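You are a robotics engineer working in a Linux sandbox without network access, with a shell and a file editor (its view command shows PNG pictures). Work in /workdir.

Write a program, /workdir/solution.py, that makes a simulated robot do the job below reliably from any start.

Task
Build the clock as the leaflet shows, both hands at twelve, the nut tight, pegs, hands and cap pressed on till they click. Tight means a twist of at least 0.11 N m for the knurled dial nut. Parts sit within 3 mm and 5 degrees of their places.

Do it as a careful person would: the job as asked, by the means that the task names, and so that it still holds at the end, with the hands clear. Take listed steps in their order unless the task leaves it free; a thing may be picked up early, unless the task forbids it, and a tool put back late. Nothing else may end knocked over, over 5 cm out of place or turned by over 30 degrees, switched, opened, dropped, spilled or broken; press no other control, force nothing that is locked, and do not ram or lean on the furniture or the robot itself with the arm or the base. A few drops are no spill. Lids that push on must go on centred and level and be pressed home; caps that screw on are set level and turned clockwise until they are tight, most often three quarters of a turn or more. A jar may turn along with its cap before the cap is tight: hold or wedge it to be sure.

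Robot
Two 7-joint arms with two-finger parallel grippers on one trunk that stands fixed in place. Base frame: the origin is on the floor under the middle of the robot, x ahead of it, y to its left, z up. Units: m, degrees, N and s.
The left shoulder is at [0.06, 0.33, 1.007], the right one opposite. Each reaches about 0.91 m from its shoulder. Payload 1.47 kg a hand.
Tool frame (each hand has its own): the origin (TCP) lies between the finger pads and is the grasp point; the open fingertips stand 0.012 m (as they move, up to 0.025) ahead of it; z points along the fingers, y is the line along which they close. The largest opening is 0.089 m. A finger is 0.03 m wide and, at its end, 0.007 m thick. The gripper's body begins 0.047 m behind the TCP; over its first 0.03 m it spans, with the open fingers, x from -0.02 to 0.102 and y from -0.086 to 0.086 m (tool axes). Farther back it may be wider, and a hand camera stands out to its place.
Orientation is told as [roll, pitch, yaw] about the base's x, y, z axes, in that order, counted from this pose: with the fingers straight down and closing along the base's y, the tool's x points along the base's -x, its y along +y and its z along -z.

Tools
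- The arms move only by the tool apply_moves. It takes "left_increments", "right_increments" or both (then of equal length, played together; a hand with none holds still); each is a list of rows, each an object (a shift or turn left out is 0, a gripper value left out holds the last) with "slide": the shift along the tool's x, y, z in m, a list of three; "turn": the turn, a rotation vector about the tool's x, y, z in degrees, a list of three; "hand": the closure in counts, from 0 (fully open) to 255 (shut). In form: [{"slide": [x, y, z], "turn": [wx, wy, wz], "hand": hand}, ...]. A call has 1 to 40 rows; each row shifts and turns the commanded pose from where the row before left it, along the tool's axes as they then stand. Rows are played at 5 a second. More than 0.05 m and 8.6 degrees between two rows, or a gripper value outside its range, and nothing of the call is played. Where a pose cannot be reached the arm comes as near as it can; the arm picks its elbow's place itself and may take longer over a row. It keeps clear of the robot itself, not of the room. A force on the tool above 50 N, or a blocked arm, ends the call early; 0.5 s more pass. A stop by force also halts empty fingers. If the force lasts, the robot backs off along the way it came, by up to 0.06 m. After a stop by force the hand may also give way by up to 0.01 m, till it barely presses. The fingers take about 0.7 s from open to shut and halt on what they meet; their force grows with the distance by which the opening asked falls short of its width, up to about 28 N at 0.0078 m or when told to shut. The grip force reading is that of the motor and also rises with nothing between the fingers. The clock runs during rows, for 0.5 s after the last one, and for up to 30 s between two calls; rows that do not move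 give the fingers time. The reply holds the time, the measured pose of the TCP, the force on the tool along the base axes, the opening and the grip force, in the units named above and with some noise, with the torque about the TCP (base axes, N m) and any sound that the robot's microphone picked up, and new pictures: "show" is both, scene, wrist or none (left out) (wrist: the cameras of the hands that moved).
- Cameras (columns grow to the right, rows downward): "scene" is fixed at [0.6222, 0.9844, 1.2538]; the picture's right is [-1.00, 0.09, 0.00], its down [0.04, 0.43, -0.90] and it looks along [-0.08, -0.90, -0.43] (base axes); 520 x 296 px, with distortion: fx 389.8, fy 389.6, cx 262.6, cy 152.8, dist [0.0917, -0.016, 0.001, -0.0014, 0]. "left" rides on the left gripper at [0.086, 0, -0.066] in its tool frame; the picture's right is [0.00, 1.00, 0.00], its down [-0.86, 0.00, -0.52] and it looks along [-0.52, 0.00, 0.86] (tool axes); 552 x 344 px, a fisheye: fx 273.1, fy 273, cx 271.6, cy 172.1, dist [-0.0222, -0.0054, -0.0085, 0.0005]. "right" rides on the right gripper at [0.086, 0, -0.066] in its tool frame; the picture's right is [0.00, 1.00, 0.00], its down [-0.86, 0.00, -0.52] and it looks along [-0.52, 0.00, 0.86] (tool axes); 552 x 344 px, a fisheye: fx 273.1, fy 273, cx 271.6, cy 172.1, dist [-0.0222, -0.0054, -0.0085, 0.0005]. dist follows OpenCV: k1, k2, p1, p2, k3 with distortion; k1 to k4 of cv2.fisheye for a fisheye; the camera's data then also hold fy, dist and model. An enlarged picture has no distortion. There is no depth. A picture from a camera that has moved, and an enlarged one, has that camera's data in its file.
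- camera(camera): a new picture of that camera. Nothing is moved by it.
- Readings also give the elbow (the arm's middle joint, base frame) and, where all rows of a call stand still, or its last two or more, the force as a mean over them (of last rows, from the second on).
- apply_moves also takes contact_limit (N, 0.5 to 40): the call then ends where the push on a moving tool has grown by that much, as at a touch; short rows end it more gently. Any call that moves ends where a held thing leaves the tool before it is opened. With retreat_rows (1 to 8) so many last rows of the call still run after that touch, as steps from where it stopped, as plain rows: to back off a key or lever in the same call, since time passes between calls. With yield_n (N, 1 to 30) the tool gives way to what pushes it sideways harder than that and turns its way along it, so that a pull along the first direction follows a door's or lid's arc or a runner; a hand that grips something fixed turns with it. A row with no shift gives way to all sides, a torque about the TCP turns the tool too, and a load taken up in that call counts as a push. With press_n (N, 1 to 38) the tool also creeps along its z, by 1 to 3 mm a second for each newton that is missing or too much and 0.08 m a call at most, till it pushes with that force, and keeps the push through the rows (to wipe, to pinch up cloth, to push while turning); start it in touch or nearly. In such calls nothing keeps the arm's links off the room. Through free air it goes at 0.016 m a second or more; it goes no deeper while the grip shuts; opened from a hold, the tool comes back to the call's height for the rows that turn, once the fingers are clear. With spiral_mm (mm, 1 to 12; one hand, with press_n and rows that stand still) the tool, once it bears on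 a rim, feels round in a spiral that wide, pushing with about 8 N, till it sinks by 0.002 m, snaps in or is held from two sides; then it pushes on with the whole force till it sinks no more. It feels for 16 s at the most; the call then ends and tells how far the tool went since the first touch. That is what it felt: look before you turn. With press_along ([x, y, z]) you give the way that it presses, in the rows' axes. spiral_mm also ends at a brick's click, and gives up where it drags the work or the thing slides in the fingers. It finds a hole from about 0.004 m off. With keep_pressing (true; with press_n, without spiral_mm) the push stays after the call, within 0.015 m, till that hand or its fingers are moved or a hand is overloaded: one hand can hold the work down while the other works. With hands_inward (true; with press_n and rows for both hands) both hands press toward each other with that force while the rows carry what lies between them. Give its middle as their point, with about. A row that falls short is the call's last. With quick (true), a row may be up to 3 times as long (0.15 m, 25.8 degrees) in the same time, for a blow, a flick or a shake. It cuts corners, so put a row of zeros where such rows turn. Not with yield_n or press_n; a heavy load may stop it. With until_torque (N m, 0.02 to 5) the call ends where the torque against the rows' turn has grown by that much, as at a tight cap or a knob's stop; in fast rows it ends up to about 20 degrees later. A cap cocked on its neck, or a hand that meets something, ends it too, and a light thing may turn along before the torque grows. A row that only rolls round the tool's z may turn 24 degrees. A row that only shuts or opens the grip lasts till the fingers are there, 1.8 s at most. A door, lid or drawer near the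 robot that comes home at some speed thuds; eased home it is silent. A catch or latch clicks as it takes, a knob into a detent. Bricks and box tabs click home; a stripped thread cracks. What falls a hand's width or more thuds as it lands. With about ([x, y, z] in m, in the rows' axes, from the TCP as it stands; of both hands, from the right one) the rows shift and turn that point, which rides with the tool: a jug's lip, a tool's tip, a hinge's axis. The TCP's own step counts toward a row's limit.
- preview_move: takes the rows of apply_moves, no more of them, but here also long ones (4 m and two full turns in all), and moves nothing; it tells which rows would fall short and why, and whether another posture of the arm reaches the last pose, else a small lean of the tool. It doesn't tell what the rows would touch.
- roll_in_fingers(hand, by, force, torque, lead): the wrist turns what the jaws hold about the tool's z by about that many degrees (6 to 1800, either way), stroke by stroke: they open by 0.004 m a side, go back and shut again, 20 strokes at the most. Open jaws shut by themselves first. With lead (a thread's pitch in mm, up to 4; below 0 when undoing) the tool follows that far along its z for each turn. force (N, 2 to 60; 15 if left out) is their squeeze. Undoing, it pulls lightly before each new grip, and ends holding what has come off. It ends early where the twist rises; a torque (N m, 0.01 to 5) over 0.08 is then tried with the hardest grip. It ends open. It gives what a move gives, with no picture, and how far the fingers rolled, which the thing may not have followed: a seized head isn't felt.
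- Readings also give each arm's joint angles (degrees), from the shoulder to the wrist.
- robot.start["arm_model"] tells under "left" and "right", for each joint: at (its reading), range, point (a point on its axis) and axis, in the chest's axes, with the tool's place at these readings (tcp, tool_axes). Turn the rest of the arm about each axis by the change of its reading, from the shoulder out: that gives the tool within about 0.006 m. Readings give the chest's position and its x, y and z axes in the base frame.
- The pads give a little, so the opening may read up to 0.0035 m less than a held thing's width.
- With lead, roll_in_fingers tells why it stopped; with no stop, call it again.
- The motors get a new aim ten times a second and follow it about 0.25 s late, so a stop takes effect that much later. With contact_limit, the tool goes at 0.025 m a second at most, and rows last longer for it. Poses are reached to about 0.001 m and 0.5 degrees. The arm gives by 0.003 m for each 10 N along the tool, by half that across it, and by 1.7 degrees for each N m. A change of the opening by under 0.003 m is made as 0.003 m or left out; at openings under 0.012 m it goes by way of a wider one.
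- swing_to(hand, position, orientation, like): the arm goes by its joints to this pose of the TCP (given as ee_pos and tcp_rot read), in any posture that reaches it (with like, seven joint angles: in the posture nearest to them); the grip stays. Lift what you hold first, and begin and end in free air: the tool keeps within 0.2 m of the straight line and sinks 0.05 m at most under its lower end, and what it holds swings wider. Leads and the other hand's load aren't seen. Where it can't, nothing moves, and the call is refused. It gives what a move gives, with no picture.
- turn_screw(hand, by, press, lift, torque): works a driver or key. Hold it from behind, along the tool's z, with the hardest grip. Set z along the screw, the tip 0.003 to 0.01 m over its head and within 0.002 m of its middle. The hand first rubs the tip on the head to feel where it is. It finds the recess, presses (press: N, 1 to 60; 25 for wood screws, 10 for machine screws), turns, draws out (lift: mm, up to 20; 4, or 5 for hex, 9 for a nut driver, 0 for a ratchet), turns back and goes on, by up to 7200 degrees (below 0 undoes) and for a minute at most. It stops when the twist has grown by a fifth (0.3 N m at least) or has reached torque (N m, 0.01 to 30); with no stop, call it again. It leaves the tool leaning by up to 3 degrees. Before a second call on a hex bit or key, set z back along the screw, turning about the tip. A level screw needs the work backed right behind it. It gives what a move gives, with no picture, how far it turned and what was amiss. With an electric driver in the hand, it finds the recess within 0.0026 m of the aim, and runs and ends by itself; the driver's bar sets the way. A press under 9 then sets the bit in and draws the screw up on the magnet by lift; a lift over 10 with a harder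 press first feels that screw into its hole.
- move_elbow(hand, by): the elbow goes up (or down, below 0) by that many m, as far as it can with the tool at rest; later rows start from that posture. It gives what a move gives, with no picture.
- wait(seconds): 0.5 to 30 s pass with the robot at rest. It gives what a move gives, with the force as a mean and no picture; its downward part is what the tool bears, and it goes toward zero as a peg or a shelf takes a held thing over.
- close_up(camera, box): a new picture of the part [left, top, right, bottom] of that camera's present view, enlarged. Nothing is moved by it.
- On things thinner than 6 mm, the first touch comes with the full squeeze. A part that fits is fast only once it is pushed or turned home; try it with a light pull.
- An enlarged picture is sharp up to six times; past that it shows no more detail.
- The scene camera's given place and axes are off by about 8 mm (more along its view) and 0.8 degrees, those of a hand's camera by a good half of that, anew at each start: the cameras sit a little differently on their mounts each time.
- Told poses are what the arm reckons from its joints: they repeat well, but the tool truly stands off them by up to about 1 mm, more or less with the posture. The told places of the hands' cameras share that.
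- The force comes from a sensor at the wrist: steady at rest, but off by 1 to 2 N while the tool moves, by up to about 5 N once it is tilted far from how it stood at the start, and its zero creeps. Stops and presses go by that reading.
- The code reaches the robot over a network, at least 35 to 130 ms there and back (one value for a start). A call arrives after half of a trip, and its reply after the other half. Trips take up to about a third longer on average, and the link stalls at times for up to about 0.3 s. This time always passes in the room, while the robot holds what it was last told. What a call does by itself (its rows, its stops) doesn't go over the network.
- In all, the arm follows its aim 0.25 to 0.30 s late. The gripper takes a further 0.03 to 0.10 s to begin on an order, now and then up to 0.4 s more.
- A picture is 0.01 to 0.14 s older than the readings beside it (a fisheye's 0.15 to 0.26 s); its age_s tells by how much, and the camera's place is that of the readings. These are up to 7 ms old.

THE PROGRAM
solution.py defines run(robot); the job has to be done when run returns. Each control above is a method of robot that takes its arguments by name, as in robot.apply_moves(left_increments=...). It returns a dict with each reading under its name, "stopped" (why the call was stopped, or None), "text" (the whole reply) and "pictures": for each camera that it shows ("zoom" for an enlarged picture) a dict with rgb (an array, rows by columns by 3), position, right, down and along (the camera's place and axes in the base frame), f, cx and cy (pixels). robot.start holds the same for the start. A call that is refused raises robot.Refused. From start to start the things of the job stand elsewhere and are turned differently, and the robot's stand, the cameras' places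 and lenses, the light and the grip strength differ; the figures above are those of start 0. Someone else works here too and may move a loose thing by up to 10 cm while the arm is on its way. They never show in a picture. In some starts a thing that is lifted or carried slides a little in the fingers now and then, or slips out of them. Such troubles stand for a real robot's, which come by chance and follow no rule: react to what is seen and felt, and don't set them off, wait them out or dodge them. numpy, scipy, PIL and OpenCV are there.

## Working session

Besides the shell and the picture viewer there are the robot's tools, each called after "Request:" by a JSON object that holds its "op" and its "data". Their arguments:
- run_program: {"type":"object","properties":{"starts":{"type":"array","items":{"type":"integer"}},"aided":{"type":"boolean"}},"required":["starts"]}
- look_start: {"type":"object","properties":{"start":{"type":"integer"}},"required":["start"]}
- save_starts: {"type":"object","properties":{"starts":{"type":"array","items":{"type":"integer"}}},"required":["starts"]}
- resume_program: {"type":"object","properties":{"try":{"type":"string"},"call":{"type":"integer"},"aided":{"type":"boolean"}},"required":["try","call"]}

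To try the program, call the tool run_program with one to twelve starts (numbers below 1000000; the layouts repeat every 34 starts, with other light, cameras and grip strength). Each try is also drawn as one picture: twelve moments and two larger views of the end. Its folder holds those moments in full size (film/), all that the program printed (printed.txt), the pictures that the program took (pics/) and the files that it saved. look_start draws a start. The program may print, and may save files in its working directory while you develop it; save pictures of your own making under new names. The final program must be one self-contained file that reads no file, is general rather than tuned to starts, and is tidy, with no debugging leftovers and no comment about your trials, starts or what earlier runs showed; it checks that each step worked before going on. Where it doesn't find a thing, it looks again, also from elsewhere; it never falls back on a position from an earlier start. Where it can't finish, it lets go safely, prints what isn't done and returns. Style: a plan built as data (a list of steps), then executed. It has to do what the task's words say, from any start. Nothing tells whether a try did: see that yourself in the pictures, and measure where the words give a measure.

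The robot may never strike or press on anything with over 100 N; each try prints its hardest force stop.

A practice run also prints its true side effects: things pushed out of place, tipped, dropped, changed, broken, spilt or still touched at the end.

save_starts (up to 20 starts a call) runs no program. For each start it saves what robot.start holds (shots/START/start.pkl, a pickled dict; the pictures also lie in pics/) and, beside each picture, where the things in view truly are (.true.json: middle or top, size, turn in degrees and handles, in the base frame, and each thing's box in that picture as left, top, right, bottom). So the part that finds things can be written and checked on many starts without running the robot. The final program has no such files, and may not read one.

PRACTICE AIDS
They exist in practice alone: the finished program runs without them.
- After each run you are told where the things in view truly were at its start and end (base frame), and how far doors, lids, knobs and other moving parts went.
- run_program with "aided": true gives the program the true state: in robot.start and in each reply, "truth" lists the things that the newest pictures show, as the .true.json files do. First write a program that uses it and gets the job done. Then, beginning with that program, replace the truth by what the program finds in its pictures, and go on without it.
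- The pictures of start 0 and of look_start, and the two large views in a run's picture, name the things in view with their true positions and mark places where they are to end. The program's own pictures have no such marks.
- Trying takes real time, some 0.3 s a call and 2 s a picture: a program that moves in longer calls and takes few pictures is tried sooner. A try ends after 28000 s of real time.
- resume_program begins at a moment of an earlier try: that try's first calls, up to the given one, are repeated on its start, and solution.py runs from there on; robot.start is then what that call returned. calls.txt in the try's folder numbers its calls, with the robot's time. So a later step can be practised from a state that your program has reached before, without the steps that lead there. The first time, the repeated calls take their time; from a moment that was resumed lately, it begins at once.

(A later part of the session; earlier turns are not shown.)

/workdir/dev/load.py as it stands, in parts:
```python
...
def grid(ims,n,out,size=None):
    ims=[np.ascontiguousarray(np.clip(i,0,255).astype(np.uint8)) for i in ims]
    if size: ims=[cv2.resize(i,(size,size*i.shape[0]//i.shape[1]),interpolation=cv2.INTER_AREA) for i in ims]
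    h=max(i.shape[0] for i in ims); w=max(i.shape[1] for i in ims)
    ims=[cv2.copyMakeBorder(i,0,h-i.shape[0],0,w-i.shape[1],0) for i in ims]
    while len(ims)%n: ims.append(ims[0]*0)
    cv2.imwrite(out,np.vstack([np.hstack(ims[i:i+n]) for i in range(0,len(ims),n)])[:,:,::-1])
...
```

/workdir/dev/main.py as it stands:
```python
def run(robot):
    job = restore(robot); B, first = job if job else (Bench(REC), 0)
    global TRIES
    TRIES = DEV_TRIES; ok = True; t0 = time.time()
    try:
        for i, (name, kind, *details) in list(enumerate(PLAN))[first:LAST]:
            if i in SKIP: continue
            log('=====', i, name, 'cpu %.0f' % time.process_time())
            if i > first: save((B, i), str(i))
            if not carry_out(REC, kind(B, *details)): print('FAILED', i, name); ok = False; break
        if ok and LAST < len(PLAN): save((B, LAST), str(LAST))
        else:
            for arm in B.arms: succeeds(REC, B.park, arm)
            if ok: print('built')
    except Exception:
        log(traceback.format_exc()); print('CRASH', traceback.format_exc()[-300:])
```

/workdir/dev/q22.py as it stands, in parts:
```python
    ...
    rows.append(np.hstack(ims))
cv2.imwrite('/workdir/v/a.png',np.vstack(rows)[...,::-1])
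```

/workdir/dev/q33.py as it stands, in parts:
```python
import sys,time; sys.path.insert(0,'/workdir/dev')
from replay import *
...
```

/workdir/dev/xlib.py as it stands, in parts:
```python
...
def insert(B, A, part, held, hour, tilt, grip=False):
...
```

Request:
{"op": "run_program", "data": {"starts": [20,21,22,23,24,25,26,27,28,29]}}

```text
start 20: the program ran to its end; ended at 2206 s after 1628 calls; force stops 0; side effects: none; picture: runs/069_start20/film.png
truly, at the start (base frame, m): clock case middle [0.687, 0.008, 0.752], turned -91.0 degrees; clock movement middle [0.579, 0.245, 0.768], turned -84.0 degrees; printed clock dial middle [0.705, 0.332, 0.777], turned -84.0 degrees; rubber washer middle [0.561, 0.327, 0.752], turned -84.0 degrees; brass washer middle [0.554, 0.396, 0.751], turned -84.0 degrees; teal hour peg middle [0.573, -0.237, 0.755], turned -92.0 degrees; teal hour peg middle [0.555, -0.318, 0.748], turned 109.0 degrees; orange hour peg middle [0.633, -0.224, 0.748], turned -75.0 degrees; teal hour peg middle [0.612, -0.138, 0.748], turned 94.0 degrees; teal hour peg middle [0.527, -0.176, 0.743], turned 169.0 degrees; orange hour peg middle [0.659, -0.1, 0.743], turned 65.0 degrees; teal hour peg middle [0.626, -0.192, 0.755], turned -92.0 degrees; teal hour peg middle [0.587, -0.316, 0.748], turned 91.0 degrees; orange hour peg middle [0.718, -0.311, 0.748], turned 67.0 degrees; teal hour peg middle [0.69, -0.203, 0.748], turned -37.0 degrees; teal hour peg middle [0.675, -0.241, 0.755], turned -92.0 degrees
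truly, at the end (base frame, m): clock case middle [0.678, 0.008, 0.752], turned -92.0 degrees; clock movement middle [0.666, 0.008, 0.769], turned -92.0 degrees; printed clock dial middle [0.66, 0.009, 0.762], turned -92.0 degrees; rubber washer middle [0.661, 0.008, 0.759], turned -114.0 degrees; brass washer middle [0.66, 0.009, 0.764], turned -134.0 degrees; teal hour peg middle [0.688, -0.044, 0.762], turned -77.0 degrees; teal hour peg middle [0.713, 0.037, 0.763], turned -34.0 degrees; orange hour peg middle [0.662, 0.068, 0.762], turned -35.0 degrees; teal hour peg middle [0.61, 0.04, 0.762], turned -16.0 degrees; teal hour peg middle [0.692, 0.059, 0.762], turned -124.0 degrees; orange hour peg middle [0.72, 0.007, 0.762], turned -39.0 degrees; teal hour peg middle [0.629, -0.042, 0.763], turned -80.0 degrees; teal hour peg middle [0.632, 0.061, 0.763], turned -36.0 degrees; orange hour peg middle [0.601, 0.011, 0.763], turned -18.0 degrees; teal hour peg middle [0.608, -0.019, 0.763], turned -42.0 degrees; teal hour peg middle [0.711, -0.023, 0.762], turned -76.0 degrees
The clock is built.

start 21: the program ran to its end; ended at 2405 s after 1735 calls; force stops 0; side effects: none; picture: runs/069_start21/film.png
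truly, at the start (base frame, m): clock case middle [0.662, 0.009, 0.748], turned -97.0 degrees; clock movement middle [0.564, 0.284, 0.765], turned -85.0 degrees; printed clock dial middle [0.703, 0.379, 0.774], turned -85.0 degrees; rubber washer middle [0.544, 0.374, 0.747], turned -85.0 degrees; brass washer middle [0.537, 0.45, 0.746], turned -85.0 degrees; teal hour peg middle [0.544, -0.243, 0.75], turned -90.0 degrees; teal hour peg middle [0.584, -0.32, 0.743], turned -81.0 degrees; orange hour peg middle [0.626, -0.255, 0.743], turned -91.0 degrees; teal hour peg middle [0.6, -0.141, 0.75], turned -90.0 degrees; teal hour peg middle [0.482, -0.135, 0.742], turned -170.0 degrees; orange hour peg middle [0.648, -0.119, 0.743], turned -12.0 degrees; teal hour peg middle [0.628, -0.206, 0.743], turned -13.0 degrees; teal hour peg middle [0.614, -0.283, 0.743], turned 42.0 degrees; orange hour peg middle [0.708, -0.303, 0.743], turned -30.0 degrees; teal hour peg middle [0.682, -0.189, 0.743], turned -85.0 degrees; teal hour peg middle [0.656, -0.242, 0.75], turned -90.0 degrees
truly, at the end (base frame, m): clock case middle [0.656, 0.009, 0.748], turned -97.0 degrees; clock movement middle [0.642, 0.01, 0.766], turned -97.0 degrees; printed clock dial middle [0.636, 0.012, 0.758], turned -97.0 degrees; rubber washer middle [0.636, 0.011, 0.755], turned -120.0 degrees; brass washer middle [0.636, 0.012, 0.761], turned -141.0 degrees; teal hour peg middle [0.611, 0.071, 0.758], turned -65.0 degrees; teal hour peg middle [0.584, 0.05, 0.759], turned -29.0 degrees; orange hour peg middle [0.629, -0.053, 0.758], turned -63.0 degrees; teal hour peg middle [0.675, 0.064, 0.759], turned -77.0 degrees; teal hour peg middle [0.696, 0.037, 0.759], turned -103.0 degrees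; orange hour peg middle [0.572, 0.019, 0.758], turned -59.0 degrees; teal hour peg middle [0.597, -0.041, 0.758], turned -35.0 degrees; teal hour peg middle [0.662, -0.048, 0.759], turned -15.0 degrees; orange hour peg middle [0.701, 0.004, 0.759], turned -34.0 degrees; teal hour peg middle [0.577, -0.014, 0.759], turned -16.0 degrees; teal hour peg middle [0.689, -0.027, 0.759], turned -73.0 degrees
The clock is built.

start 22: the program ran to its end; ended at 2430 s after 1732 calls; force stops 0; side effects: none; picture: runs/069_start22/film.png
truly, at the start (base frame, m): clock case middle [0.679, -0.05, 0.752], turned -92.0 degrees; clock movement middle [0.51, 0.253, 0.768], turned -10.0 degrees; printed clock dial middle [0.662, 0.31, 0.777], turned -95.0 degrees; rubber washer middle [0.513, 0.333, 0.751], turned -95.0 degrees; brass washer middle [0.519, 0.405, 0.751], turned -95.0 degrees; teal hour peg middle [0.601, -0.294, 0.747], turned -45.0 degrees; teal hour peg middle [0.611, -0.346, 0.747], turned -96.0 degrees; orange hour peg middle [0.628, -0.294, 0.747], turned 0.0 degrees; teal hour peg middle [0.624, -0.207, 0.754], turned -81.0 degrees; teal hour peg middle [0.589, -0.197, 0.747], turned -69.0 degrees; orange hour peg middle [0.648, -0.196, 0.748], turned 66.0 degrees; teal hour peg middle [0.631, -0.255, 0.754], turned -81.0 degrees; teal hour peg middle [0.645, -0.351, 0.754], turned -81.0 degrees; orange hour peg middle [0.705, -0.374, 0.747], turned -43.0 degrees; teal hour peg middle [0.713, -0.259, 0.747], turned -101.0 degrees; teal hour peg middle [0.68, -0.309, 0.748], turned 7.0 degrees
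truly, at the end (base frame, m): clock case middle [0.669, -0.047, 0.752], turned -91.0 degrees; clock movement middle [0.656, -0.047, 0.769], turned -92.0 degrees; printed clock dial middle [0.65, -0.047, 0.762], turned -91.0 degrees; rubber washer middle [0.651, -0.046, 0.759], turned -105.0 degrees; brass washer middle [0.65, -0.047, 0.764], turned -145.0 degrees; teal hour peg middle [0.683, 0.006, 0.762], turned -30.0 degrees; teal hour peg middle [0.621, 0.008, 0.762], turned -82.0 degrees; orange hour peg middle [0.649, -0.109, 0.762], turned -24.0 degrees; teal hour peg middle [0.681, -0.101, 0.762], turned -76.0 degrees; teal hour peg middle [0.704, -0.079, 0.762], turned -21.0 degrees; orange hour peg middle [0.589, -0.046, 0.762], turned 133.0 degrees; teal hour peg middle [0.619, -0.1, 0.762], turned -67.0 degrees; teal hour peg middle [0.705, -0.017, 0.762], turned -54.0 degrees; orange hour peg middle [0.713, -0.048, 0.762], turned -40.0 degrees; teal hour peg middle [0.596, -0.077, 0.762], turned -35.0 degrees; teal hour peg middle [0.598, -0.015, 0.762], turned -55.0 degrees
The clock is built.

start 23: the program ran to its end; ended at 2272 s after 1614 calls; force stops 0; side effects: none; picture: runs/069_start23/film.png
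truly, at the start (base frame, m): clock case middle [0.715, -0.057, 0.761], turned -86.0 degrees; clock movement middle [0.618, 0.213, 0.777], turned -85.0 degrees; printed clock dial middle [0.749, 0.3, 0.785], turned -85.0 degrees; rubber washer middle [0.601, 0.298, 0.76], turned -85.0 degrees; brass washer middle [0.595, 0.369, 0.76], turned -85.0 degrees; teal hour peg middle [0.589, -0.367, 0.751], turned -171.0 degrees; teal hour peg middle [0.584, -0.408, 0.751], turned 178.0 degrees; orange hour peg middle [0.683, -0.301, 0.763], turned -86.0 degrees; teal hour peg middle [0.663, -0.186, 0.756], turned -79.0 degrees; teal hour peg middle [0.624, -0.21, 0.763], turned -86.0 degrees; orange hour peg middle [0.729, -0.202, 0.763], turned -86.0 degrees; teal hour peg middle [0.642, -0.28, 0.756], turned -157.0 degrees; teal hour peg middle [0.698, -0.358, 0.756], turned 177.0 degrees; orange hour peg middle [0.729, -0.378, 0.756], turned -64.0 degrees; teal hour peg middle [0.732, -0.25, 0.763], turned -86.0 degrees; teal hour peg middle [0.735, -0.297, 0.763], turned -86.0 degrees
truly, at the end (base frame, m): clock case middle [0.71, -0.056, 0.761], turned -87.0 degrees; clock movement middle [0.697, -0.057, 0.778], turned -87.0 degrees; printed clock dial middle [0.691, -0.058, 0.77], turned -87.0 degrees; rubber washer middle [0.692, -0.057, 0.767], turned -106.0 degrees; brass washer middle [0.691, -0.058, 0.773], turned -117.0 degrees; teal hour peg middle [0.637, -0.03, 0.771], turned -132.0 degrees; teal hour peg middle [0.658, -0.006, 0.771], turned -149.0 degrees; orange hour peg middle [0.752, -0.054, 0.771], turned -66.0 degrees; teal hour peg middle [0.719, -0.003, 0.771], turned 32.0 degrees; teal hour peg middle [0.743, -0.024, 0.771], turned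 -74.0 degrees; orange hour peg middle [0.631, -0.06, 0.771], turned -75.0 degrees; teal hour peg middle [0.64, -0.09, 0.771], turned -24.0 degrees; teal hour peg middle [0.724, -0.109, 0.771], turned -32.0 degrees; orange hour peg middle [0.694, -0.118, 0.771], turned -70.0 degrees; teal hour peg middle [0.746, -0.085, 0.771], turned -77.0 degrees; teal hour peg middle [0.664, -0.112, 0.771], turned -68.0 degrees
The clock is built.

start 24: the program ran to its end; ended at 2453 s after 1733 calls; force stops 0; side effects: none; picture: runs/069_start24/film.png
truly, at the start (base frame, m): clock case middle [0.652, -0.043, 0.757], turned -95.0 degrees; clock movement middle [0.59, 0.234, 0.773], turned -96.0 degrees; printed clock dial middle [0.731, 0.295, 0.781], turned -96.0 degrees; rubber washer middle [0.588, 0.318, 0.756], turned -96.0 degrees; brass washer middle [0.595, 0.388, 0.756], turned -96.0 degrees; teal hour peg middle [0.509, -0.3, 0.759], turned -95.0 degrees; teal hour peg middle [0.505, -0.346, 0.759], turned -95.0 degrees; orange hour peg middle [0.574, -0.298, 0.753], turned 36.0 degrees; teal hour peg middle [0.538, -0.199, 0.753], turned -81.0 degrees; teal hour peg middle [0.472, -0.159, 0.747], turned -120.0 degrees; orange hour peg middle [0.634, -0.195, 0.753], turned -118.0 degrees; teal hour peg middle [0.563, -0.258, 0.759], turned -95.0 degrees; teal hour peg middle [0.531, -0.334, 0.753], turned 10.0 degrees; orange hour peg middle [0.588, -0.348, 0.753], turned 121.0 degrees; teal hour peg middle [0.594, -0.253, 0.753], turned -9.0 degrees; teal hour peg middle [0.621, -0.319, 0.753], turned -44.0 degrees
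truly, at the end (base frame, m): clock case middle [0.645, -0.04, 0.757], turned -98.0 degrees; clock movement middle [0.633, -0.038, 0.774], turned -98.0 degrees; printed clock dial middle [0.627, -0.038, 0.766], turned -98.0 degrees; rubber washer middle [0.628, -0.037, 0.764], turned -125.0 degrees; brass washer middle [0.627, -0.038, 0.769], turned -138.0 degrees; teal hour peg middle [0.65, -0.093, 0.767], turned -77.0 degrees; teal hour peg middle [0.664, 0.009, 0.767], turned -64.0 degrees; orange hour peg middle [0.687, -0.046, 0.767], turned -45.0 degrees; teal hour peg middle [0.605, 0.017, 0.767], turned 141.0 degrees; teal hour peg middle [0.58, -0.001, 0.768], turned -31.0 degrees; orange hour peg middle [0.62, -0.097, 0.767], turned -53.0 degrees; teal hour peg middle [0.675, -0.074, 0.767], turned -82.0 degrees; teal hour peg middle [0.683, -0.015, 0.767], turned -179.0 degrees; orange hour peg middle [0.569, -0.03, 0.767], turned -47.0 degrees; teal hour peg middle [0.591, -0.085, 0.767], turned -49.0 degrees; teal hour peg middle [0.573, -0.06, 0.767], turned -32.0 degrees
  trouble: the teal peg has moved
The clock is built.

start 25: the program ran to its end; ended at 2414 s after 1647 calls; force stops 0; side effects: none; picture: runs/069_start25/film.png
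truly, at the start (base frame, m): clock case middle [0.69, 0.039, 0.761], turned -89.0 degrees; clock movement middle [0.571, 0.308, 0.777], turned -89.0 degrees; printed clock dial middle [0.707, 0.385, 0.786], turned -89.0 degrees; rubber washer middle [0.56, 0.393, 0.76], turned -89.0 degrees; brass washer middle [0.559, 0.464, 0.76], turned -89.0 degrees; teal hour peg middle [0.573, -0.206, 0.761], turned -148.0 degrees; teal hour peg middle [0.548, -0.296, 0.751], turned 18.0 degrees; orange hour peg middle [0.656, -0.245, 0.757], turned -13.0 degrees; teal hour peg middle [0.66, -0.131, 0.763], turned -88.0 degrees; teal hour peg middle [0.583, -0.102, 0.758], turned -164.0 degrees; orange hour peg middle [0.688, -0.124, 0.757], turned 82.0 degrees; teal hour peg middle [0.661, -0.179, 0.763], turned -88.0 degrees; teal hour peg middle [0.679, -0.281, 0.757], turned -26.0 degrees; orange hour peg middle [0.705, -0.262, 0.757], turned -74.0 degrees; teal hour peg middle [0.713, -0.177, 0.763], turned -88.0 degrees; teal hour peg middle [0.715, -0.224, 0.763], turned -88.0 degrees
truly, at the end (base frame, m): clock case middle [0.682, 0.037, 0.761], turned -90.0 degrees; clock movement middle [0.67, 0.037, 0.778], turned -90.0 degrees; printed clock dial middle [0.664, 0.037, 0.771], turned -89.0 degrees; rubber washer middle [0.664, 0.037, 0.768], turned -125.0 degrees; brass washer middle [0.664, 0.037, 0.773], turned -138.0 degrees; teal hour peg middle [0.611, 0.067, 0.771], turned -16.0 degrees; teal hour peg middle [0.694, 0.09, 0.771], turned 59.0 degrees; orange hour peg middle [0.665, -0.023, 0.771], turned -19.0 degrees; teal hour peg middle [0.634, -0.016, 0.771], turned -76.0 degrees; teal hour peg middle [0.716, 0.068, 0.771], turned -16.0 degrees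; orange hour peg middle [0.664, 0.098, 0.771], turned 4.0 degrees; teal hour peg middle [0.612, 0.006, 0.772], turned -69.0 degrees; teal hour peg middle [0.633, 0.089, 0.771], turned -34.0 degrees; orange hour peg middle [0.604, 0.037, 0.771], turned -39.0 degrees; teal hour peg middle [0.695, -0.015, 0.771], turned -76.0 degrees; teal hour peg middle [0.717, 0.007, 0.771], turned -71.0 degrees
  trouble: stopped in row 4 (right hand): the held thing left the tool; the commanded pose is now the measured one
  trouble: the cap has moved
The clock is built.

start 26: the program ran to its end; ended at 3222 s after 2337 calls; force stops 0; side effects: none; picture: runs/069_start26/film.png
truly, at the start (base frame, m): clock case middle [0.688, -0.057, 0.76], turned -102.0 degrees; clock movement middle [0.622, 0.189, 0.777], turned -93.0 degrees; printed clock dial middle [0.773, 0.261, 0.786], turned -93.0 degrees; rubber washer middle [0.617, 0.281, 0.759], turned -93.0 degrees; brass washer middle [0.621, 0.356, 0.759], turned -93.0 degrees; teal hour peg middle [0.534, -0.297, 0.755], turned -22.0 degrees; teal hour peg middle [0.549, -0.363, 0.762], turned -94.0 degrees; orange hour peg middle [0.633, -0.315, 0.755], turned -135.0 degrees; teal hour peg middle [0.602, -0.206, 0.755], turned -84.0 degrees; teal hour peg middle [0.557, -0.177, 0.756], turned -168.0 degrees; orange hour peg middle [0.688, -0.226, 0.755], turned -36.0 degrees; teal hour peg middle [0.628, -0.253, 0.755], turned 24.0 degrees; teal hour peg middle [0.631, -0.384, 0.755], turned -83.0 degrees; orange hour peg middle [0.666, -0.409, 0.755], turned -89.0 degrees; teal hour peg middle [0.694, -0.268, 0.755], turned -113.0 degrees; teal hour peg middle [0.675, -0.314, 0.755], turned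 -117.0 degrees
truly, at the end (base frame, m): clock case middle [0.682, -0.052, 0.76], turned -100.0 degrees; clock movement middle [0.669, -0.05, 0.778], turned -100.0 degrees; printed clock dial middle [0.662, -0.049, 0.77], turned -100.0 degrees; rubber washer middle [0.663, -0.049, 0.767], turned -116.0 degrees; brass washer middle [0.662, -0.049, 0.773], turned -130.0 degrees; teal hour peg middle [0.641, 0.012, 0.771], turned -82.0 degrees; teal hour peg middle [0.712, -0.091, 0.771], turned -70.0 degrees; orange hour peg middle [0.651, -0.113, 0.771], turned -46.0 degrees; teal hour peg middle [0.723, -0.027, 0.771], turned -38.0 degrees; teal hour peg middle [0.704, 0.0, 0.771], turned -14.0 degrees; orange hour peg middle [0.599, -0.038, 0.771], turned -8.0 degrees; teal hour peg middle [0.602, -0.071, 0.771], turned -44.0 degrees; teal hour peg middle [0.613, -0.007, 0.771], turned -22.0 degrees; orange hour peg middle [0.726, -0.06, 0.771], turned -42.0 degrees; teal hour peg middle [0.685, -0.11, 0.771], turned 107.0 degrees; teal hour peg middle [0.621, -0.099, 0.771], turned -24.0 degrees
  trouble: the teal peg has moved
  trouble: the teal peg is not in the fingers
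  trouble: stopped (right hand): the held thing left the tool; the commanded pose is now the measured one
  trouble: the right arm falls short
  trouble: the right arm falls short
The clock is built.

start 27: the program ran to its end; ended at 2269 s after 1561 calls; force stops 0; side effects: none; picture: runs/069_start27/film.png
truly, at the start (base frame, m): clock case middle [0.687, 0.014, 0.753], turned -86.0 degrees; clock movement middle [0.603, 0.295, 0.769], turned -92.0 degrees; printed clock dial middle [0.743, 0.367, 0.778], turned -92.0 degrees; rubber washer middle [0.595, 0.381, 0.752], turned -92.0 degrees; brass washer middle [0.598, 0.453, 0.752], turned -92.0 degrees; teal hour peg middle [0.565, -0.233, 0.756], turned -94.0 degrees; teal hour peg middle [0.506, -0.325, 0.748], turned 151.0 degrees; orange hour peg middle [0.618, -0.236, 0.756], turned -94.0 degrees; teal hour peg middle [0.601, -0.139, 0.749], turned 56.0 degrees; teal hour peg middle [0.506, -0.169, 0.743], turned -66.0 degrees; orange hour peg middle [0.676, -0.144, 0.756], turned -94.0 degrees; teal hour peg middle [0.621, -0.189, 0.756], turned -94.0 degrees; teal hour peg middle [0.583, -0.301, 0.749], turned 164.0 degrees; orange hour peg middle [0.647, -0.271, 0.749], turned -71.0 degrees; teal hour peg middle [0.673, -0.192, 0.756], turned -94.0 degrees; teal hour peg middle [0.67, -0.24, 0.756], turned -94.0 degrees
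truly, at the end (base frame, m): clock case middle [0.68, 0.014, 0.753], turned -87.0 degrees; clock movement middle [0.667, 0.013, 0.77], turned -87.0 degrees; printed clock dial middle [0.662, 0.013, 0.763], turned -87.0 degrees; rubber washer middle [0.662, 0.012, 0.76], turned -128.0 degrees; brass washer middle [0.661, 0.013, 0.765], turned -143.0 degrees; teal hour peg middle [0.634, -0.041, 0.763], turned -78.0 degrees; teal hour peg middle [0.713, 0.046, 0.763], turned -35.0 degrees; orange hour peg middle [0.665, -0.048, 0.764], turned -79.0 degrees; teal hour peg middle [0.629, 0.064, 0.763], turned -58.0 degrees; teal hour peg middle [0.69, 0.067, 0.763], turned -39.0 degrees; orange hour peg middle [0.659, 0.074, 0.763], turned -78.0 degrees; teal hour peg middle [0.611, -0.02, 0.764], turned -76.0 degrees; teal hour peg middle [0.607, 0.041, 0.763], turned -38.0 degrees; orange hour peg middle [0.601, 0.01, 0.764], turned -20.0 degrees; teal hour peg middle [0.695, -0.038, 0.764], turned -81.0 degrees; teal hour peg middle [0.716, -0.015, 0.764], turned -78.0 degrees
  trouble: the orange peg has not clicked
The clock is built.

start 28: the program ran to its end; ended at 2893 s after 1990 calls; force stops 0; side effects: none; picture: runs/069_start28/film.png
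truly, at the start (base frame, m): clock case middle [0.712, -0.062, 0.748], turned -101.0 degrees; clock movement middle [0.595, 0.199, 0.764], turned -88.0 degrees; printed clock dial middle [0.73, 0.28, 0.773], turned -88.0 degrees; rubber washer middle [0.582, 0.285, 0.747], turned -88.0 degrees; brass washer middle [0.579, 0.356, 0.747], turned -88.0 degrees; teal hour peg middle [0.585, -0.34, 0.743], turned -135.0 degrees; teal hour peg middle [0.581, -0.392, 0.743], turned -155.0 degrees; orange hour peg middle [0.659, -0.311, 0.743], turned -167.0 degrees; teal hour peg middle [0.652, -0.234, 0.75], turned -89.0 degrees; teal hour peg middle [0.584, -0.239, 0.743], turned 173.0 degrees; orange hour peg middle [0.753, -0.224, 0.744], turned 105.0 degrees; teal hour peg middle [0.653, -0.282, 0.75], turned -89.0 degrees; teal hour peg middle [0.625, -0.387, 0.743], turned 90.0 degrees; orange hour peg middle [0.693, -0.375, 0.743], turned 13.0 degrees; teal hour peg middle [0.709, -0.295, 0.743], turned -102.0 degrees; teal hour peg middle [0.706, -0.328, 0.75], turned -89.0 degrees
truly, at the end (base frame, m): clock case middle [0.705, -0.063, 0.748], turned -97.0 degrees; clock movement middle [0.692, -0.061, 0.765], turned -97.0 degrees; printed clock dial middle [0.686, -0.06, 0.757], turned -97.0 degrees; rubber washer middle [0.687, -0.06, 0.754], turned -113.0 degrees; brass washer middle [0.686, -0.06, 0.76], turned -119.0 degrees; teal hour peg middle [0.743, -0.037, 0.758], turned -36.0 degrees; teal hour peg middle [0.638, -0.023, 0.758], turned -15.0 degrees; orange hour peg middle [0.626, -0.052, 0.758], turned 162.0 degrees; teal hour peg middle [0.71, -0.116, 0.758], turned -78.0 degrees; teal hour peg middle [0.663, -0.004, 0.758], turned -15.0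 degrees; orange hour peg middle [0.747, -0.068, 0.758], turned 142.0 degrees; teal hour peg middle [0.65, -0.109, 0.759], turned -68.0 degrees; teal hour peg middle [0.724, -0.012, 0.758], turned -12.0 degrees; orange hour peg middle [0.679, -0.121, 0.758], turned -10.0 degrees; teal hour peg middle [0.63, -0.084, 0.758], turned 140.0 degrees; teal hour peg middle [0.735, -0.097, 0.758], turned -65.0 degrees
  trouble: stopped in row 4 (right hand): the held thing left the tool; the commanded pose is now the measured one
  trouble: stopped (left hand): the held thing left the tool; the commanded pose is now the measured one
The clock is built.

start 29: the program ran to its end; ended at 858 s after 623 calls; force stops 0; side effects: none; picture: runs/069_start29/film.png
truly, at the start (base frame, m): clock case middle [0.74, -0.03, 0.746], turned -83.0 degrees; clock movement middle [0.615, 0.277, 0.762], turned -102.0 degrees; printed clock dial middle [0.761, 0.321, 0.77], turned -102.0 degrees; rubber washer middle [0.622, 0.361, 0.745], turned -102.0 degrees; brass washer middle [0.637, 0.429, 0.745], turned -102.0 degrees; teal hour peg middle [0.614, -0.294, 0.748], turned -90.0 degrees; teal hour peg middle [0.626, -0.362, 0.742], turned 36.0 degrees; orange hour peg middle [0.665, -0.294, 0.748], turned -90.0 degrees; teal hour peg middle [0.666, -0.202, 0.748], turned -90.0 degrees; teal hour peg middle [0.651, -0.149, 0.736], turned 35.0 degrees; orange hour peg middle [0.7, -0.188, 0.747], turned -91.0 degrees; teal hour peg middle [0.665, -0.248, 0.748], turned -90.0 degrees; teal hour peg middle [0.665, -0.341, 0.748], turned -90.0 degrees; orange hour peg middle [0.686, -0.382, 0.742], turned 34.0 degrees; teal hour peg middle [0.693, -0.267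, 0.742], turned 13.0 degrees; teal hour peg middle [0.716, -0.295, 0.748], turned -90.0 degrees
truly, at the end (base frame, m): clock case middle [0.742, -0.03, 0.746], turned -83.0 degrees; clock movement middle [0.73, -0.032, 0.763], turned -83.0 degrees; printed clock dial middle [0.724, -0.033, 0.755], turned -83.0 degrees; rubber washer middle [0.725, -0.032, 0.752], turned -130.0 degrees; brass washer middle [0.637, 0.429, 0.745], turned -102.0 degrees; teal hour peg middle [0.614, -0.294, 0.748], turned -91.0 degrees; teal hour peg middle [0.626, -0.362, 0.742], turned 36.0 degrees; orange hour peg middle [0.665, -0.294, 0.748], turned -91.0 degrees; teal hour peg middle [0.666, -0.202, 0.748], turned -90.0 degrees; teal hour peg middle [0.651, -0.149, 0.736], turned 35.0 degrees; orange hour peg middle [0.7, -0.188, 0.747], turned -91.0 degrees; teal hour peg middle [0.666, -0.248, 0.748], turned -91.0 degrees; teal hour peg middle [0.665, -0.341, 0.748], turned -91.0 degrees; orange hour peg middle [0.687, -0.382, 0.742], turned 34.0 degrees; teal hour peg middle [0.694, -0.267, 0.742], turned 13.0 degrees; teal hour peg middle [0.716, -0.295, 0.748], turned -91.0 degrees
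  trouble: stopped in row 16 (left hand): the held thing left the tool; the commanded pose is now the measured one
  trouble: the orange peg has not clicked
  trouble: the orange peg has not clicked
  trouble: the orange peg has not clicked
  trouble: the orange peg has not clicked
  trouble: the orange peg has not clicked
  trouble: the orange peg has not clicked
  trouble: the orange peg has not clicked
  trouble: the orange peg has not clicked
  trouble: the orange peg has not clicked
  trouble: the orange peg has not clicked
  trouble: the orange peg has not clicked
  trouble: the orange peg has not clicked
Not done: press an orange peg in at 12; press an orange peg in at 3; press an orange peg in at 6; press an orange peg in at 9; press a teal peg in at 1; press a teal peg in at 2; press a teal peg in at 4; press a teal peg in at 5; press a teal peg in at 7; press a teal peg in at 8; press a teal peg in at 10; press a teal peg in at 11; put the brass washer on the shaft; screw the nut tight; press the hour hand on at twelve; press the minute hand on at twelve; press the cap on
```

View /workdir/runs/069_start29/film.png

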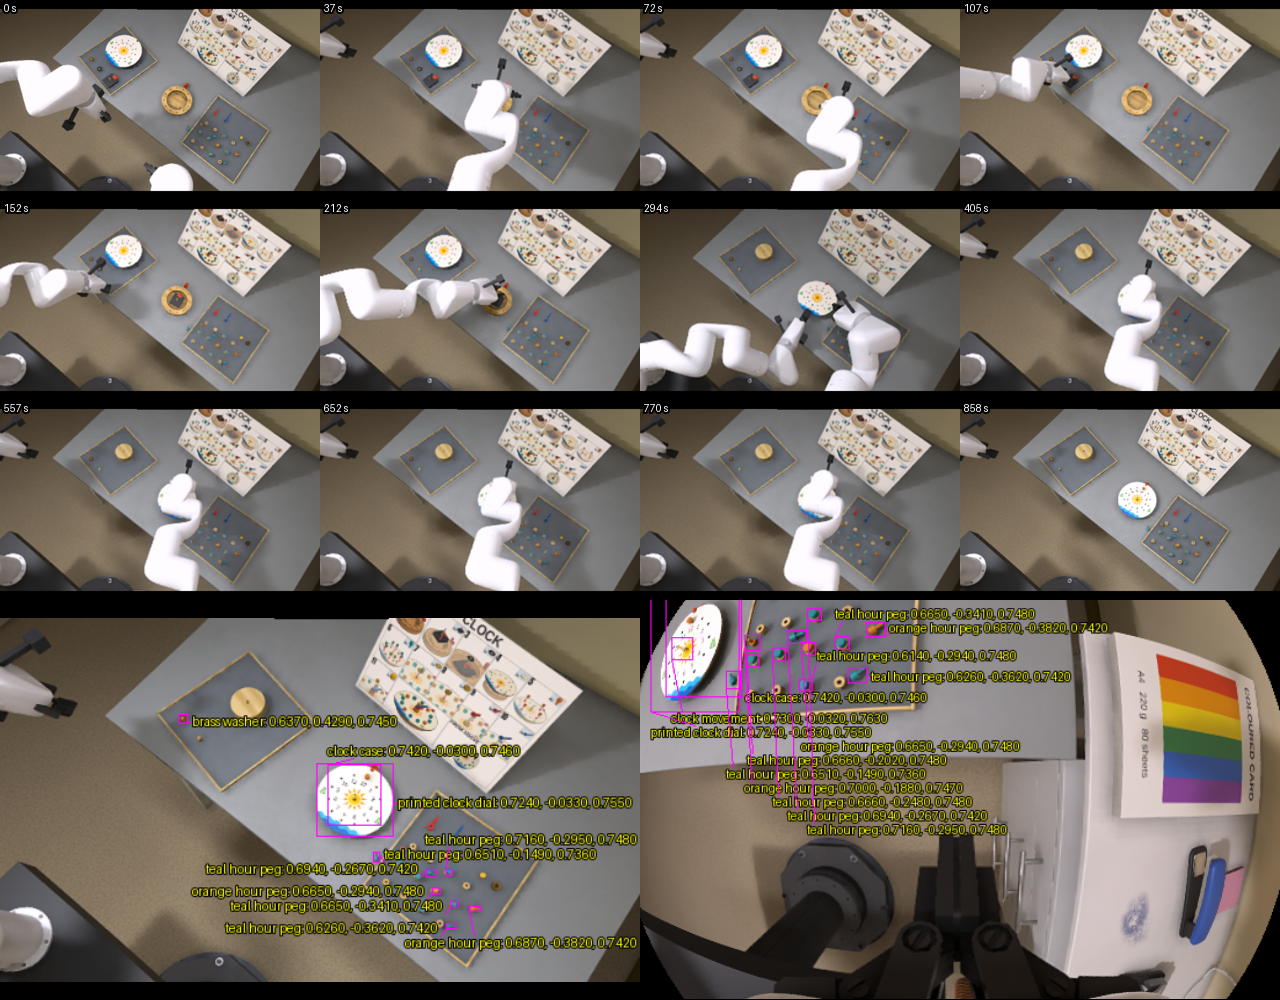

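```bash
cd /workdir; ls runs/069_start29; ls runs/069_start29/pics | wc -l; sed -n 205,330p runs/069_start29/calls.txt | cut -c1-170
```

```text
calls.txt
film
film.png
pics
printed.txt
solution.py
194
205 267.0 s apply_moves
206 267.1 s close_up
207 270.1 s swing_to
208 271.5 s apply_moves
209 272.7 s apply_moves
210 272.7 s close_up
211 277.5 s apply_moves
212 277.6 s close_up
213 279.0 s apply_moves
214 280.0 s apply_moves
215 280.0 s close_up
216 281.3 s apply_moves
217 282.3 s apply_moves
218 283.2 s apply_moves
219 284.2 s apply_moves
220 285.2 s apply_moves
221 286.2 s apply_moves
222 287.2 s apply_moves
223 288.2 s apply_moves
224 290.9 s apply_moves
225 291.0 s close_up
226 292.2 s apply_moves
227 293.2 s apply_moves
228 294.2 s apply_moves
229 295.2 s apply_moves
230 297.8 s apply_moves
231 297.8 s close_up
232 299.0 s apply_moves
233 301.0 s apply_moves
234 302.6 s apply_moves
235 304.2 s apply_moves
236 308.0 s apply_moves
237 311.2 s swing_to
238 312.2 s apply_moves
239 315.0 s swing_to
240 316.5 s apply_moves
241 316.5 s close_up
242 318.3 s swing_to
243 319.7 s apply_moves
244 319.8 s close_up
245 322.2 s swing_to
246 323.8 s apply_moves
247 323.9 s close_up
248 324.9 s apply_moves
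249 327.6 s swing_to
250 329.2 s apply_moves
251 329.3 s close_up
252 330.3 s apply_moves
253 331.8 s swing_to
254 333.2 s apply_moves
255 333.3 s close_up
256 334.8 s swing_to
257 336.4 s apply_moves
258 336.6 s close_up
259 338.2 s apply_moves
260 339.2 s apply_moves
261 340.2 s apply_moves
262 342.2 s apply_moves
263 343.4 s apply_moves
264 345.1 s apply_moves
265 346.3 s apply_moves
266 347.5 s apply_moves
267 349.5 s swing_to
268 351.1 s apply_moves
269 351.1 s close_up
270 351.2 s close_up
271 352.7 s apply_moves
272 355.0 s apply_moves
273 356.1 s apply_moves
274 357.3 s apply_moves
275 358.3 s apply_moves
276 359.3 s apply_moves
277 360.3 s apply_moves
278 361.9 s apply_moves
279 363.3 s apply_moves
280 364.6 s apply_moves
281 366.0 s apply_moves
282 367.4 s apply_moves
283 368.8 s apply_moves
284 370.2 s apply_moves
285 371.6 s apply_moves
286 373.0 s apply_moves
287 374.4 s apply_moves
288 375.8 s apply_moves
289 377.2 s apply_moves
290 378.5 s apply_moves
291 380.5 s apply_moves
292 382.1 s apply_moves
293 384.1 s apply_moves
294 385.1 s apply_moves
295 386.6 s swing_to
296 387.9 s apply_moves
297 388.0 s close_up
298 388.3 s close_up
299 390.0 s swing_to
300 391.6 s apply_moves
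301 393.1 s apply_moves
302 394.1 s apply_moves
303 396.6 s apply_moves
304 398.0 s apply_moves
305 399.4 s apply_moves
306 400.8 s apply_moves
307 402.2 s apply_moves
308 403.6 s apply_moves
309 405.0 s apply_moves
310 406.4 s apply_moves
311 407.8 s apply_moves
312 409.2 s apply_moves
313 410.6 s apply_moves
314 412.0 s apply_moves
315 415.7 s apply_moves
316 417.7 s apply_moves
317 419.5 s apply_moves
318 420.4 s apply_moves
319 421.4 s apply_moves
320 422.6 s apply_moves
321 423.8 s apply_moves
322 425.4 s swing_to
323 426.7 s apply_moves
324 426.8 s close_up
325 427.1 s close_up
326 428.9 s swing_to
327 430.5 s apply_moves
328 432.0 s apply_moves
329 433.0 s apply_moves
330 435.8 s apply_moves
```

```bash
cd /workdir && cat > dev/ends.py <<'E'
"""ends.py run -> the last whole-clock close-up of each start"""
import sys; sys.path.insert(0,'/workdir/dev')
from load import *
ims=[]
for d in sorted(glob.glob('/workdir/runs/%s_start*'%sys.argv[1]),key=lambda d:int(d.split('start')[1])):
    z=sorted(glob.glob(d+'/pics/*zoom*.png'),key=lambda f:int(os.path.basename(f).split('_')[0]))
    im=cv2.imread(z[-2])[:,:,::-1].copy(); im=cv2.resize(im,(600,600)); cv2.putText(im,d.split('/')[-1],(4,22),0,0.8,(255,255,0),2); ims.append(im)
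grid(ims,4,'/workdir/v/a.png',440)
E
python dev/ends.py 069
```

```text
(no output)
```

View /workdir/v/a.png

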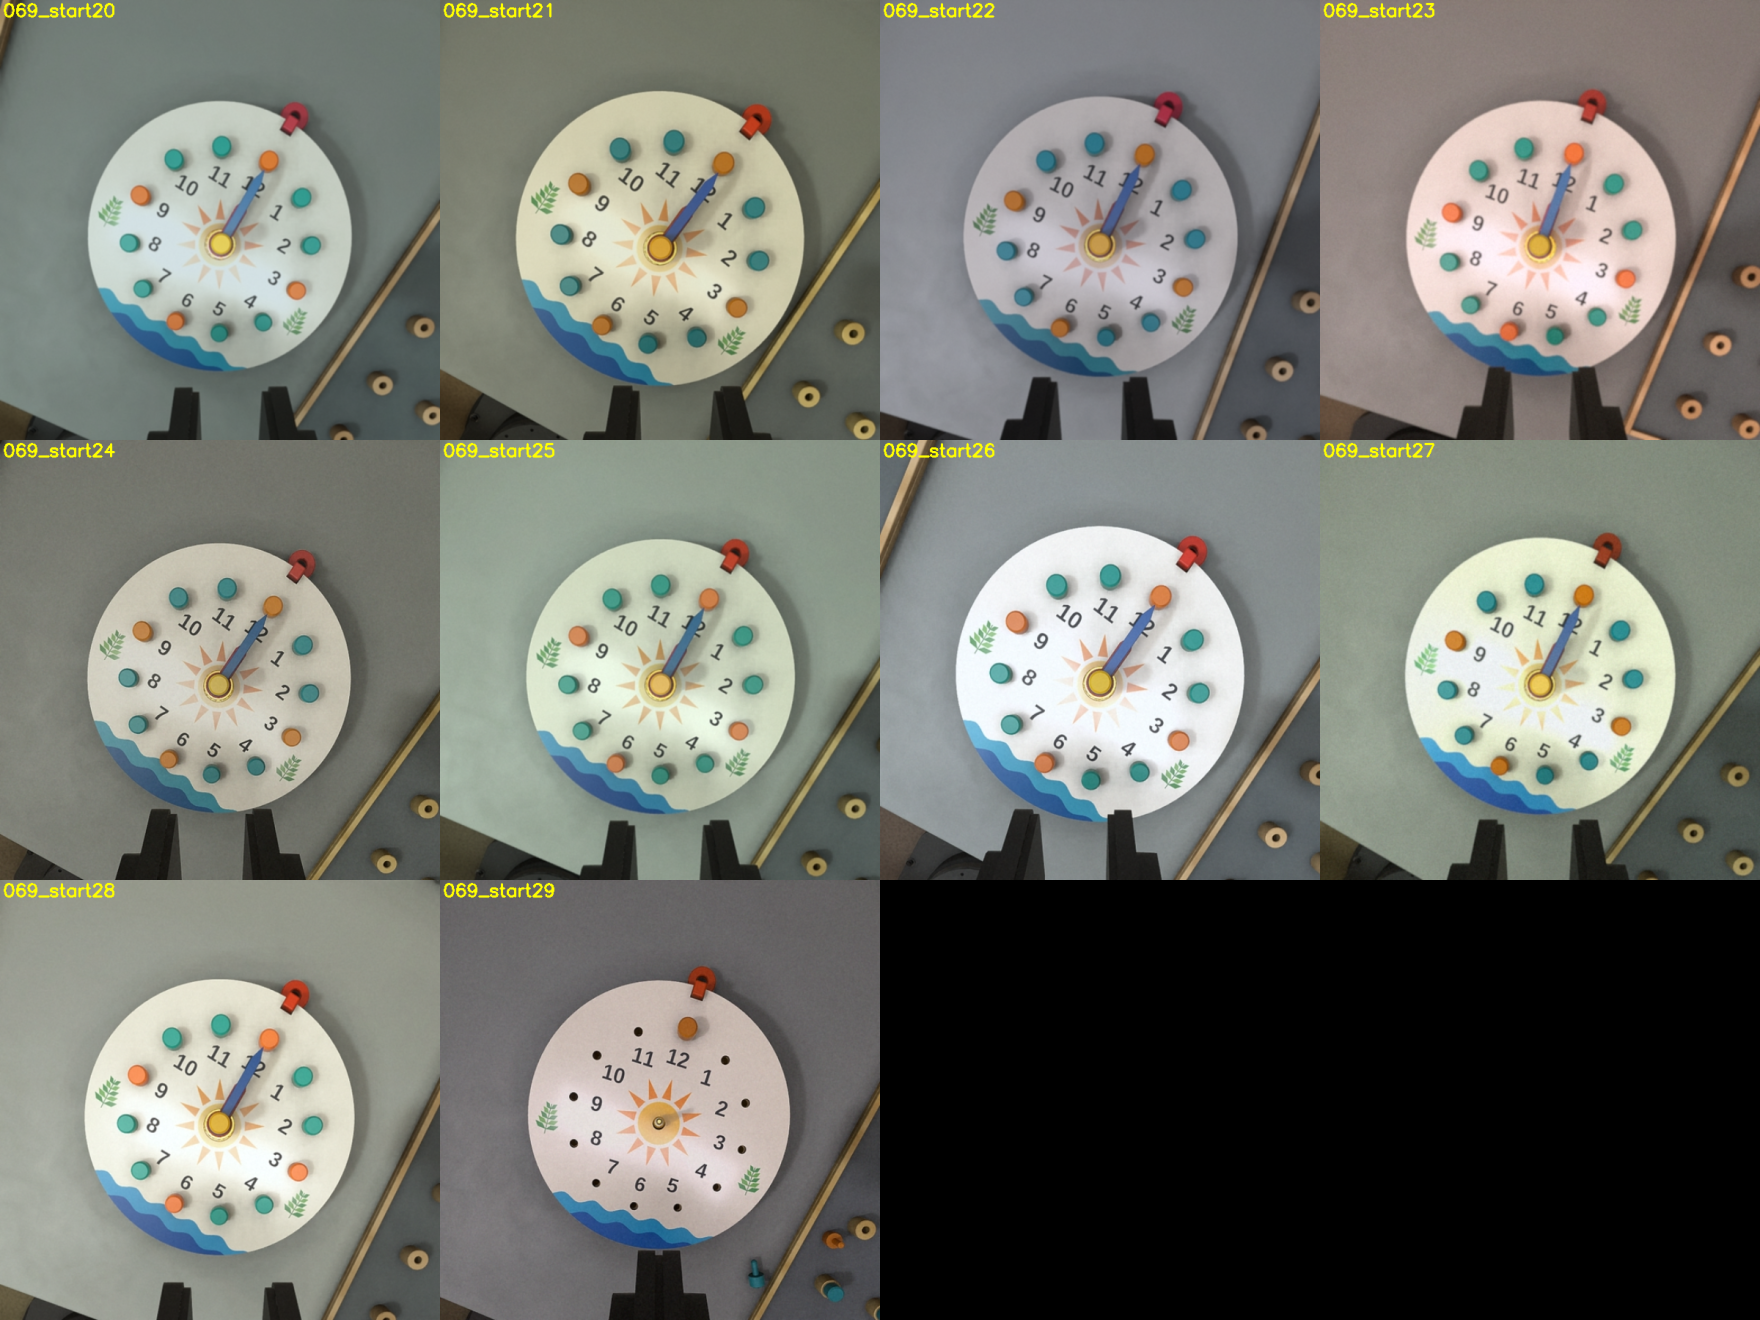

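```bash
cd /workdir && cp -r src /tmp/src_069 && cat dev/build.py && TRIES=2 python dev/build.py && ls dev
```

```text
"""build.py [run:state ...]: dev build of solution.py; env LAST, TRIES, MAIN"""
import sys,glob,base64,zlib,pickle,re,os
sys.path.insert(0,'/workdir/dev'); os.chdir('/workdir')
from load import stream
parts=['dev/head.py']+sorted(glob.glob('src/*.py'))+['dev/rec.py','dev/hook.py']
text=''.join(open(f).read() for f in parts); states=[]
for a in sys.argv[1:]:
    r,k=a.split(':'); d='runs/'+r if os.path.isdir('runs/'+r) else glob.glob(f'runs/{r}*')[0]
    raw=open(f'{d}/state_{k}.pkl','rb').read()
    own,n=map(int,re.findall(r'\[(\d+) \d+s\] SAVED %s call (\d+)'%k,open(d+'/log.txt').read())[-1])
    R=[c[2] for c in stream(d+'/calls.pkl')[:own+1] if 'left_ee_pos' in c[2]][-1]
    states.append((list(R['left_ee_pos'])+list(R['right_ee_pos'])+[R['time']/1000],base64.b64encode(zlib.compress(raw)).decode()))
    print('resume',d[5:],'call',n,'of',len(open(d+'/calls.txt').read().splitlines()))
text+='\nSKIP = %s'%os.environ.get('SKIP','()')+'\nSTATES = %r\nLAST = %s\nDEV_TRIES = %s\n'%(states,os.environ.get('LAST',99),os.environ.get('TRIES',3))+open(os.environ.get('MAIN','dev/main.py')).read()
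compile(text,'solution.py','exec'); open('solution.py','w').write(text)
_cal.py
base.py
build.py
cal1.py
cal2.pkl
cal2.py
cal3.py
cal4.pkl
cal4.py
cl.py
col1.py
col2.py
col3.py
dim1.py
dim2.py
drop.sh
e1.py
e2.py
e3.py
e4.py
e5.py
ed.py
ends.py
ev.sh
f1.py
final.py
grid.py
head.py
hook.py
kin.py
lg.sh
load.py
main.py
mont.py
mv.py
mv1.py
p1.py
p2.py
pick.py
pos1.py
q1.py
q10.py
q11.py
q12.py
q13.py
q14.py
q15.py
q16.py
q17.py
q18.py
q2.py
q20.py
q21.py
q22.py
q23.py
q24.py
q25.py
q26.py
q27.py
q28.py
q3.py
q30.py
q31.py
q32.py
q33.py
q4.py
q5.py
q6.py
q7.py
q8.py
q9.py
rec.py
replay.py
s1.py
s2.py
s3.py
s4.py
sh.py
show1.py
show2.py
show3.py
show4.py
show5.py
st.sh
sz.py
t1.py
t2.py
tr.py
truth.py
x1.py
x10.py
x11.py
x12.py
x13.py
x14.py
x15.py
x16.py
x17.py
x18.py
x19.py
x2.py
x20.py
x3.py
x4.py
x5.py
x6.py
x7.py
x8.py
x9.py
xlib.py
y1.py
```

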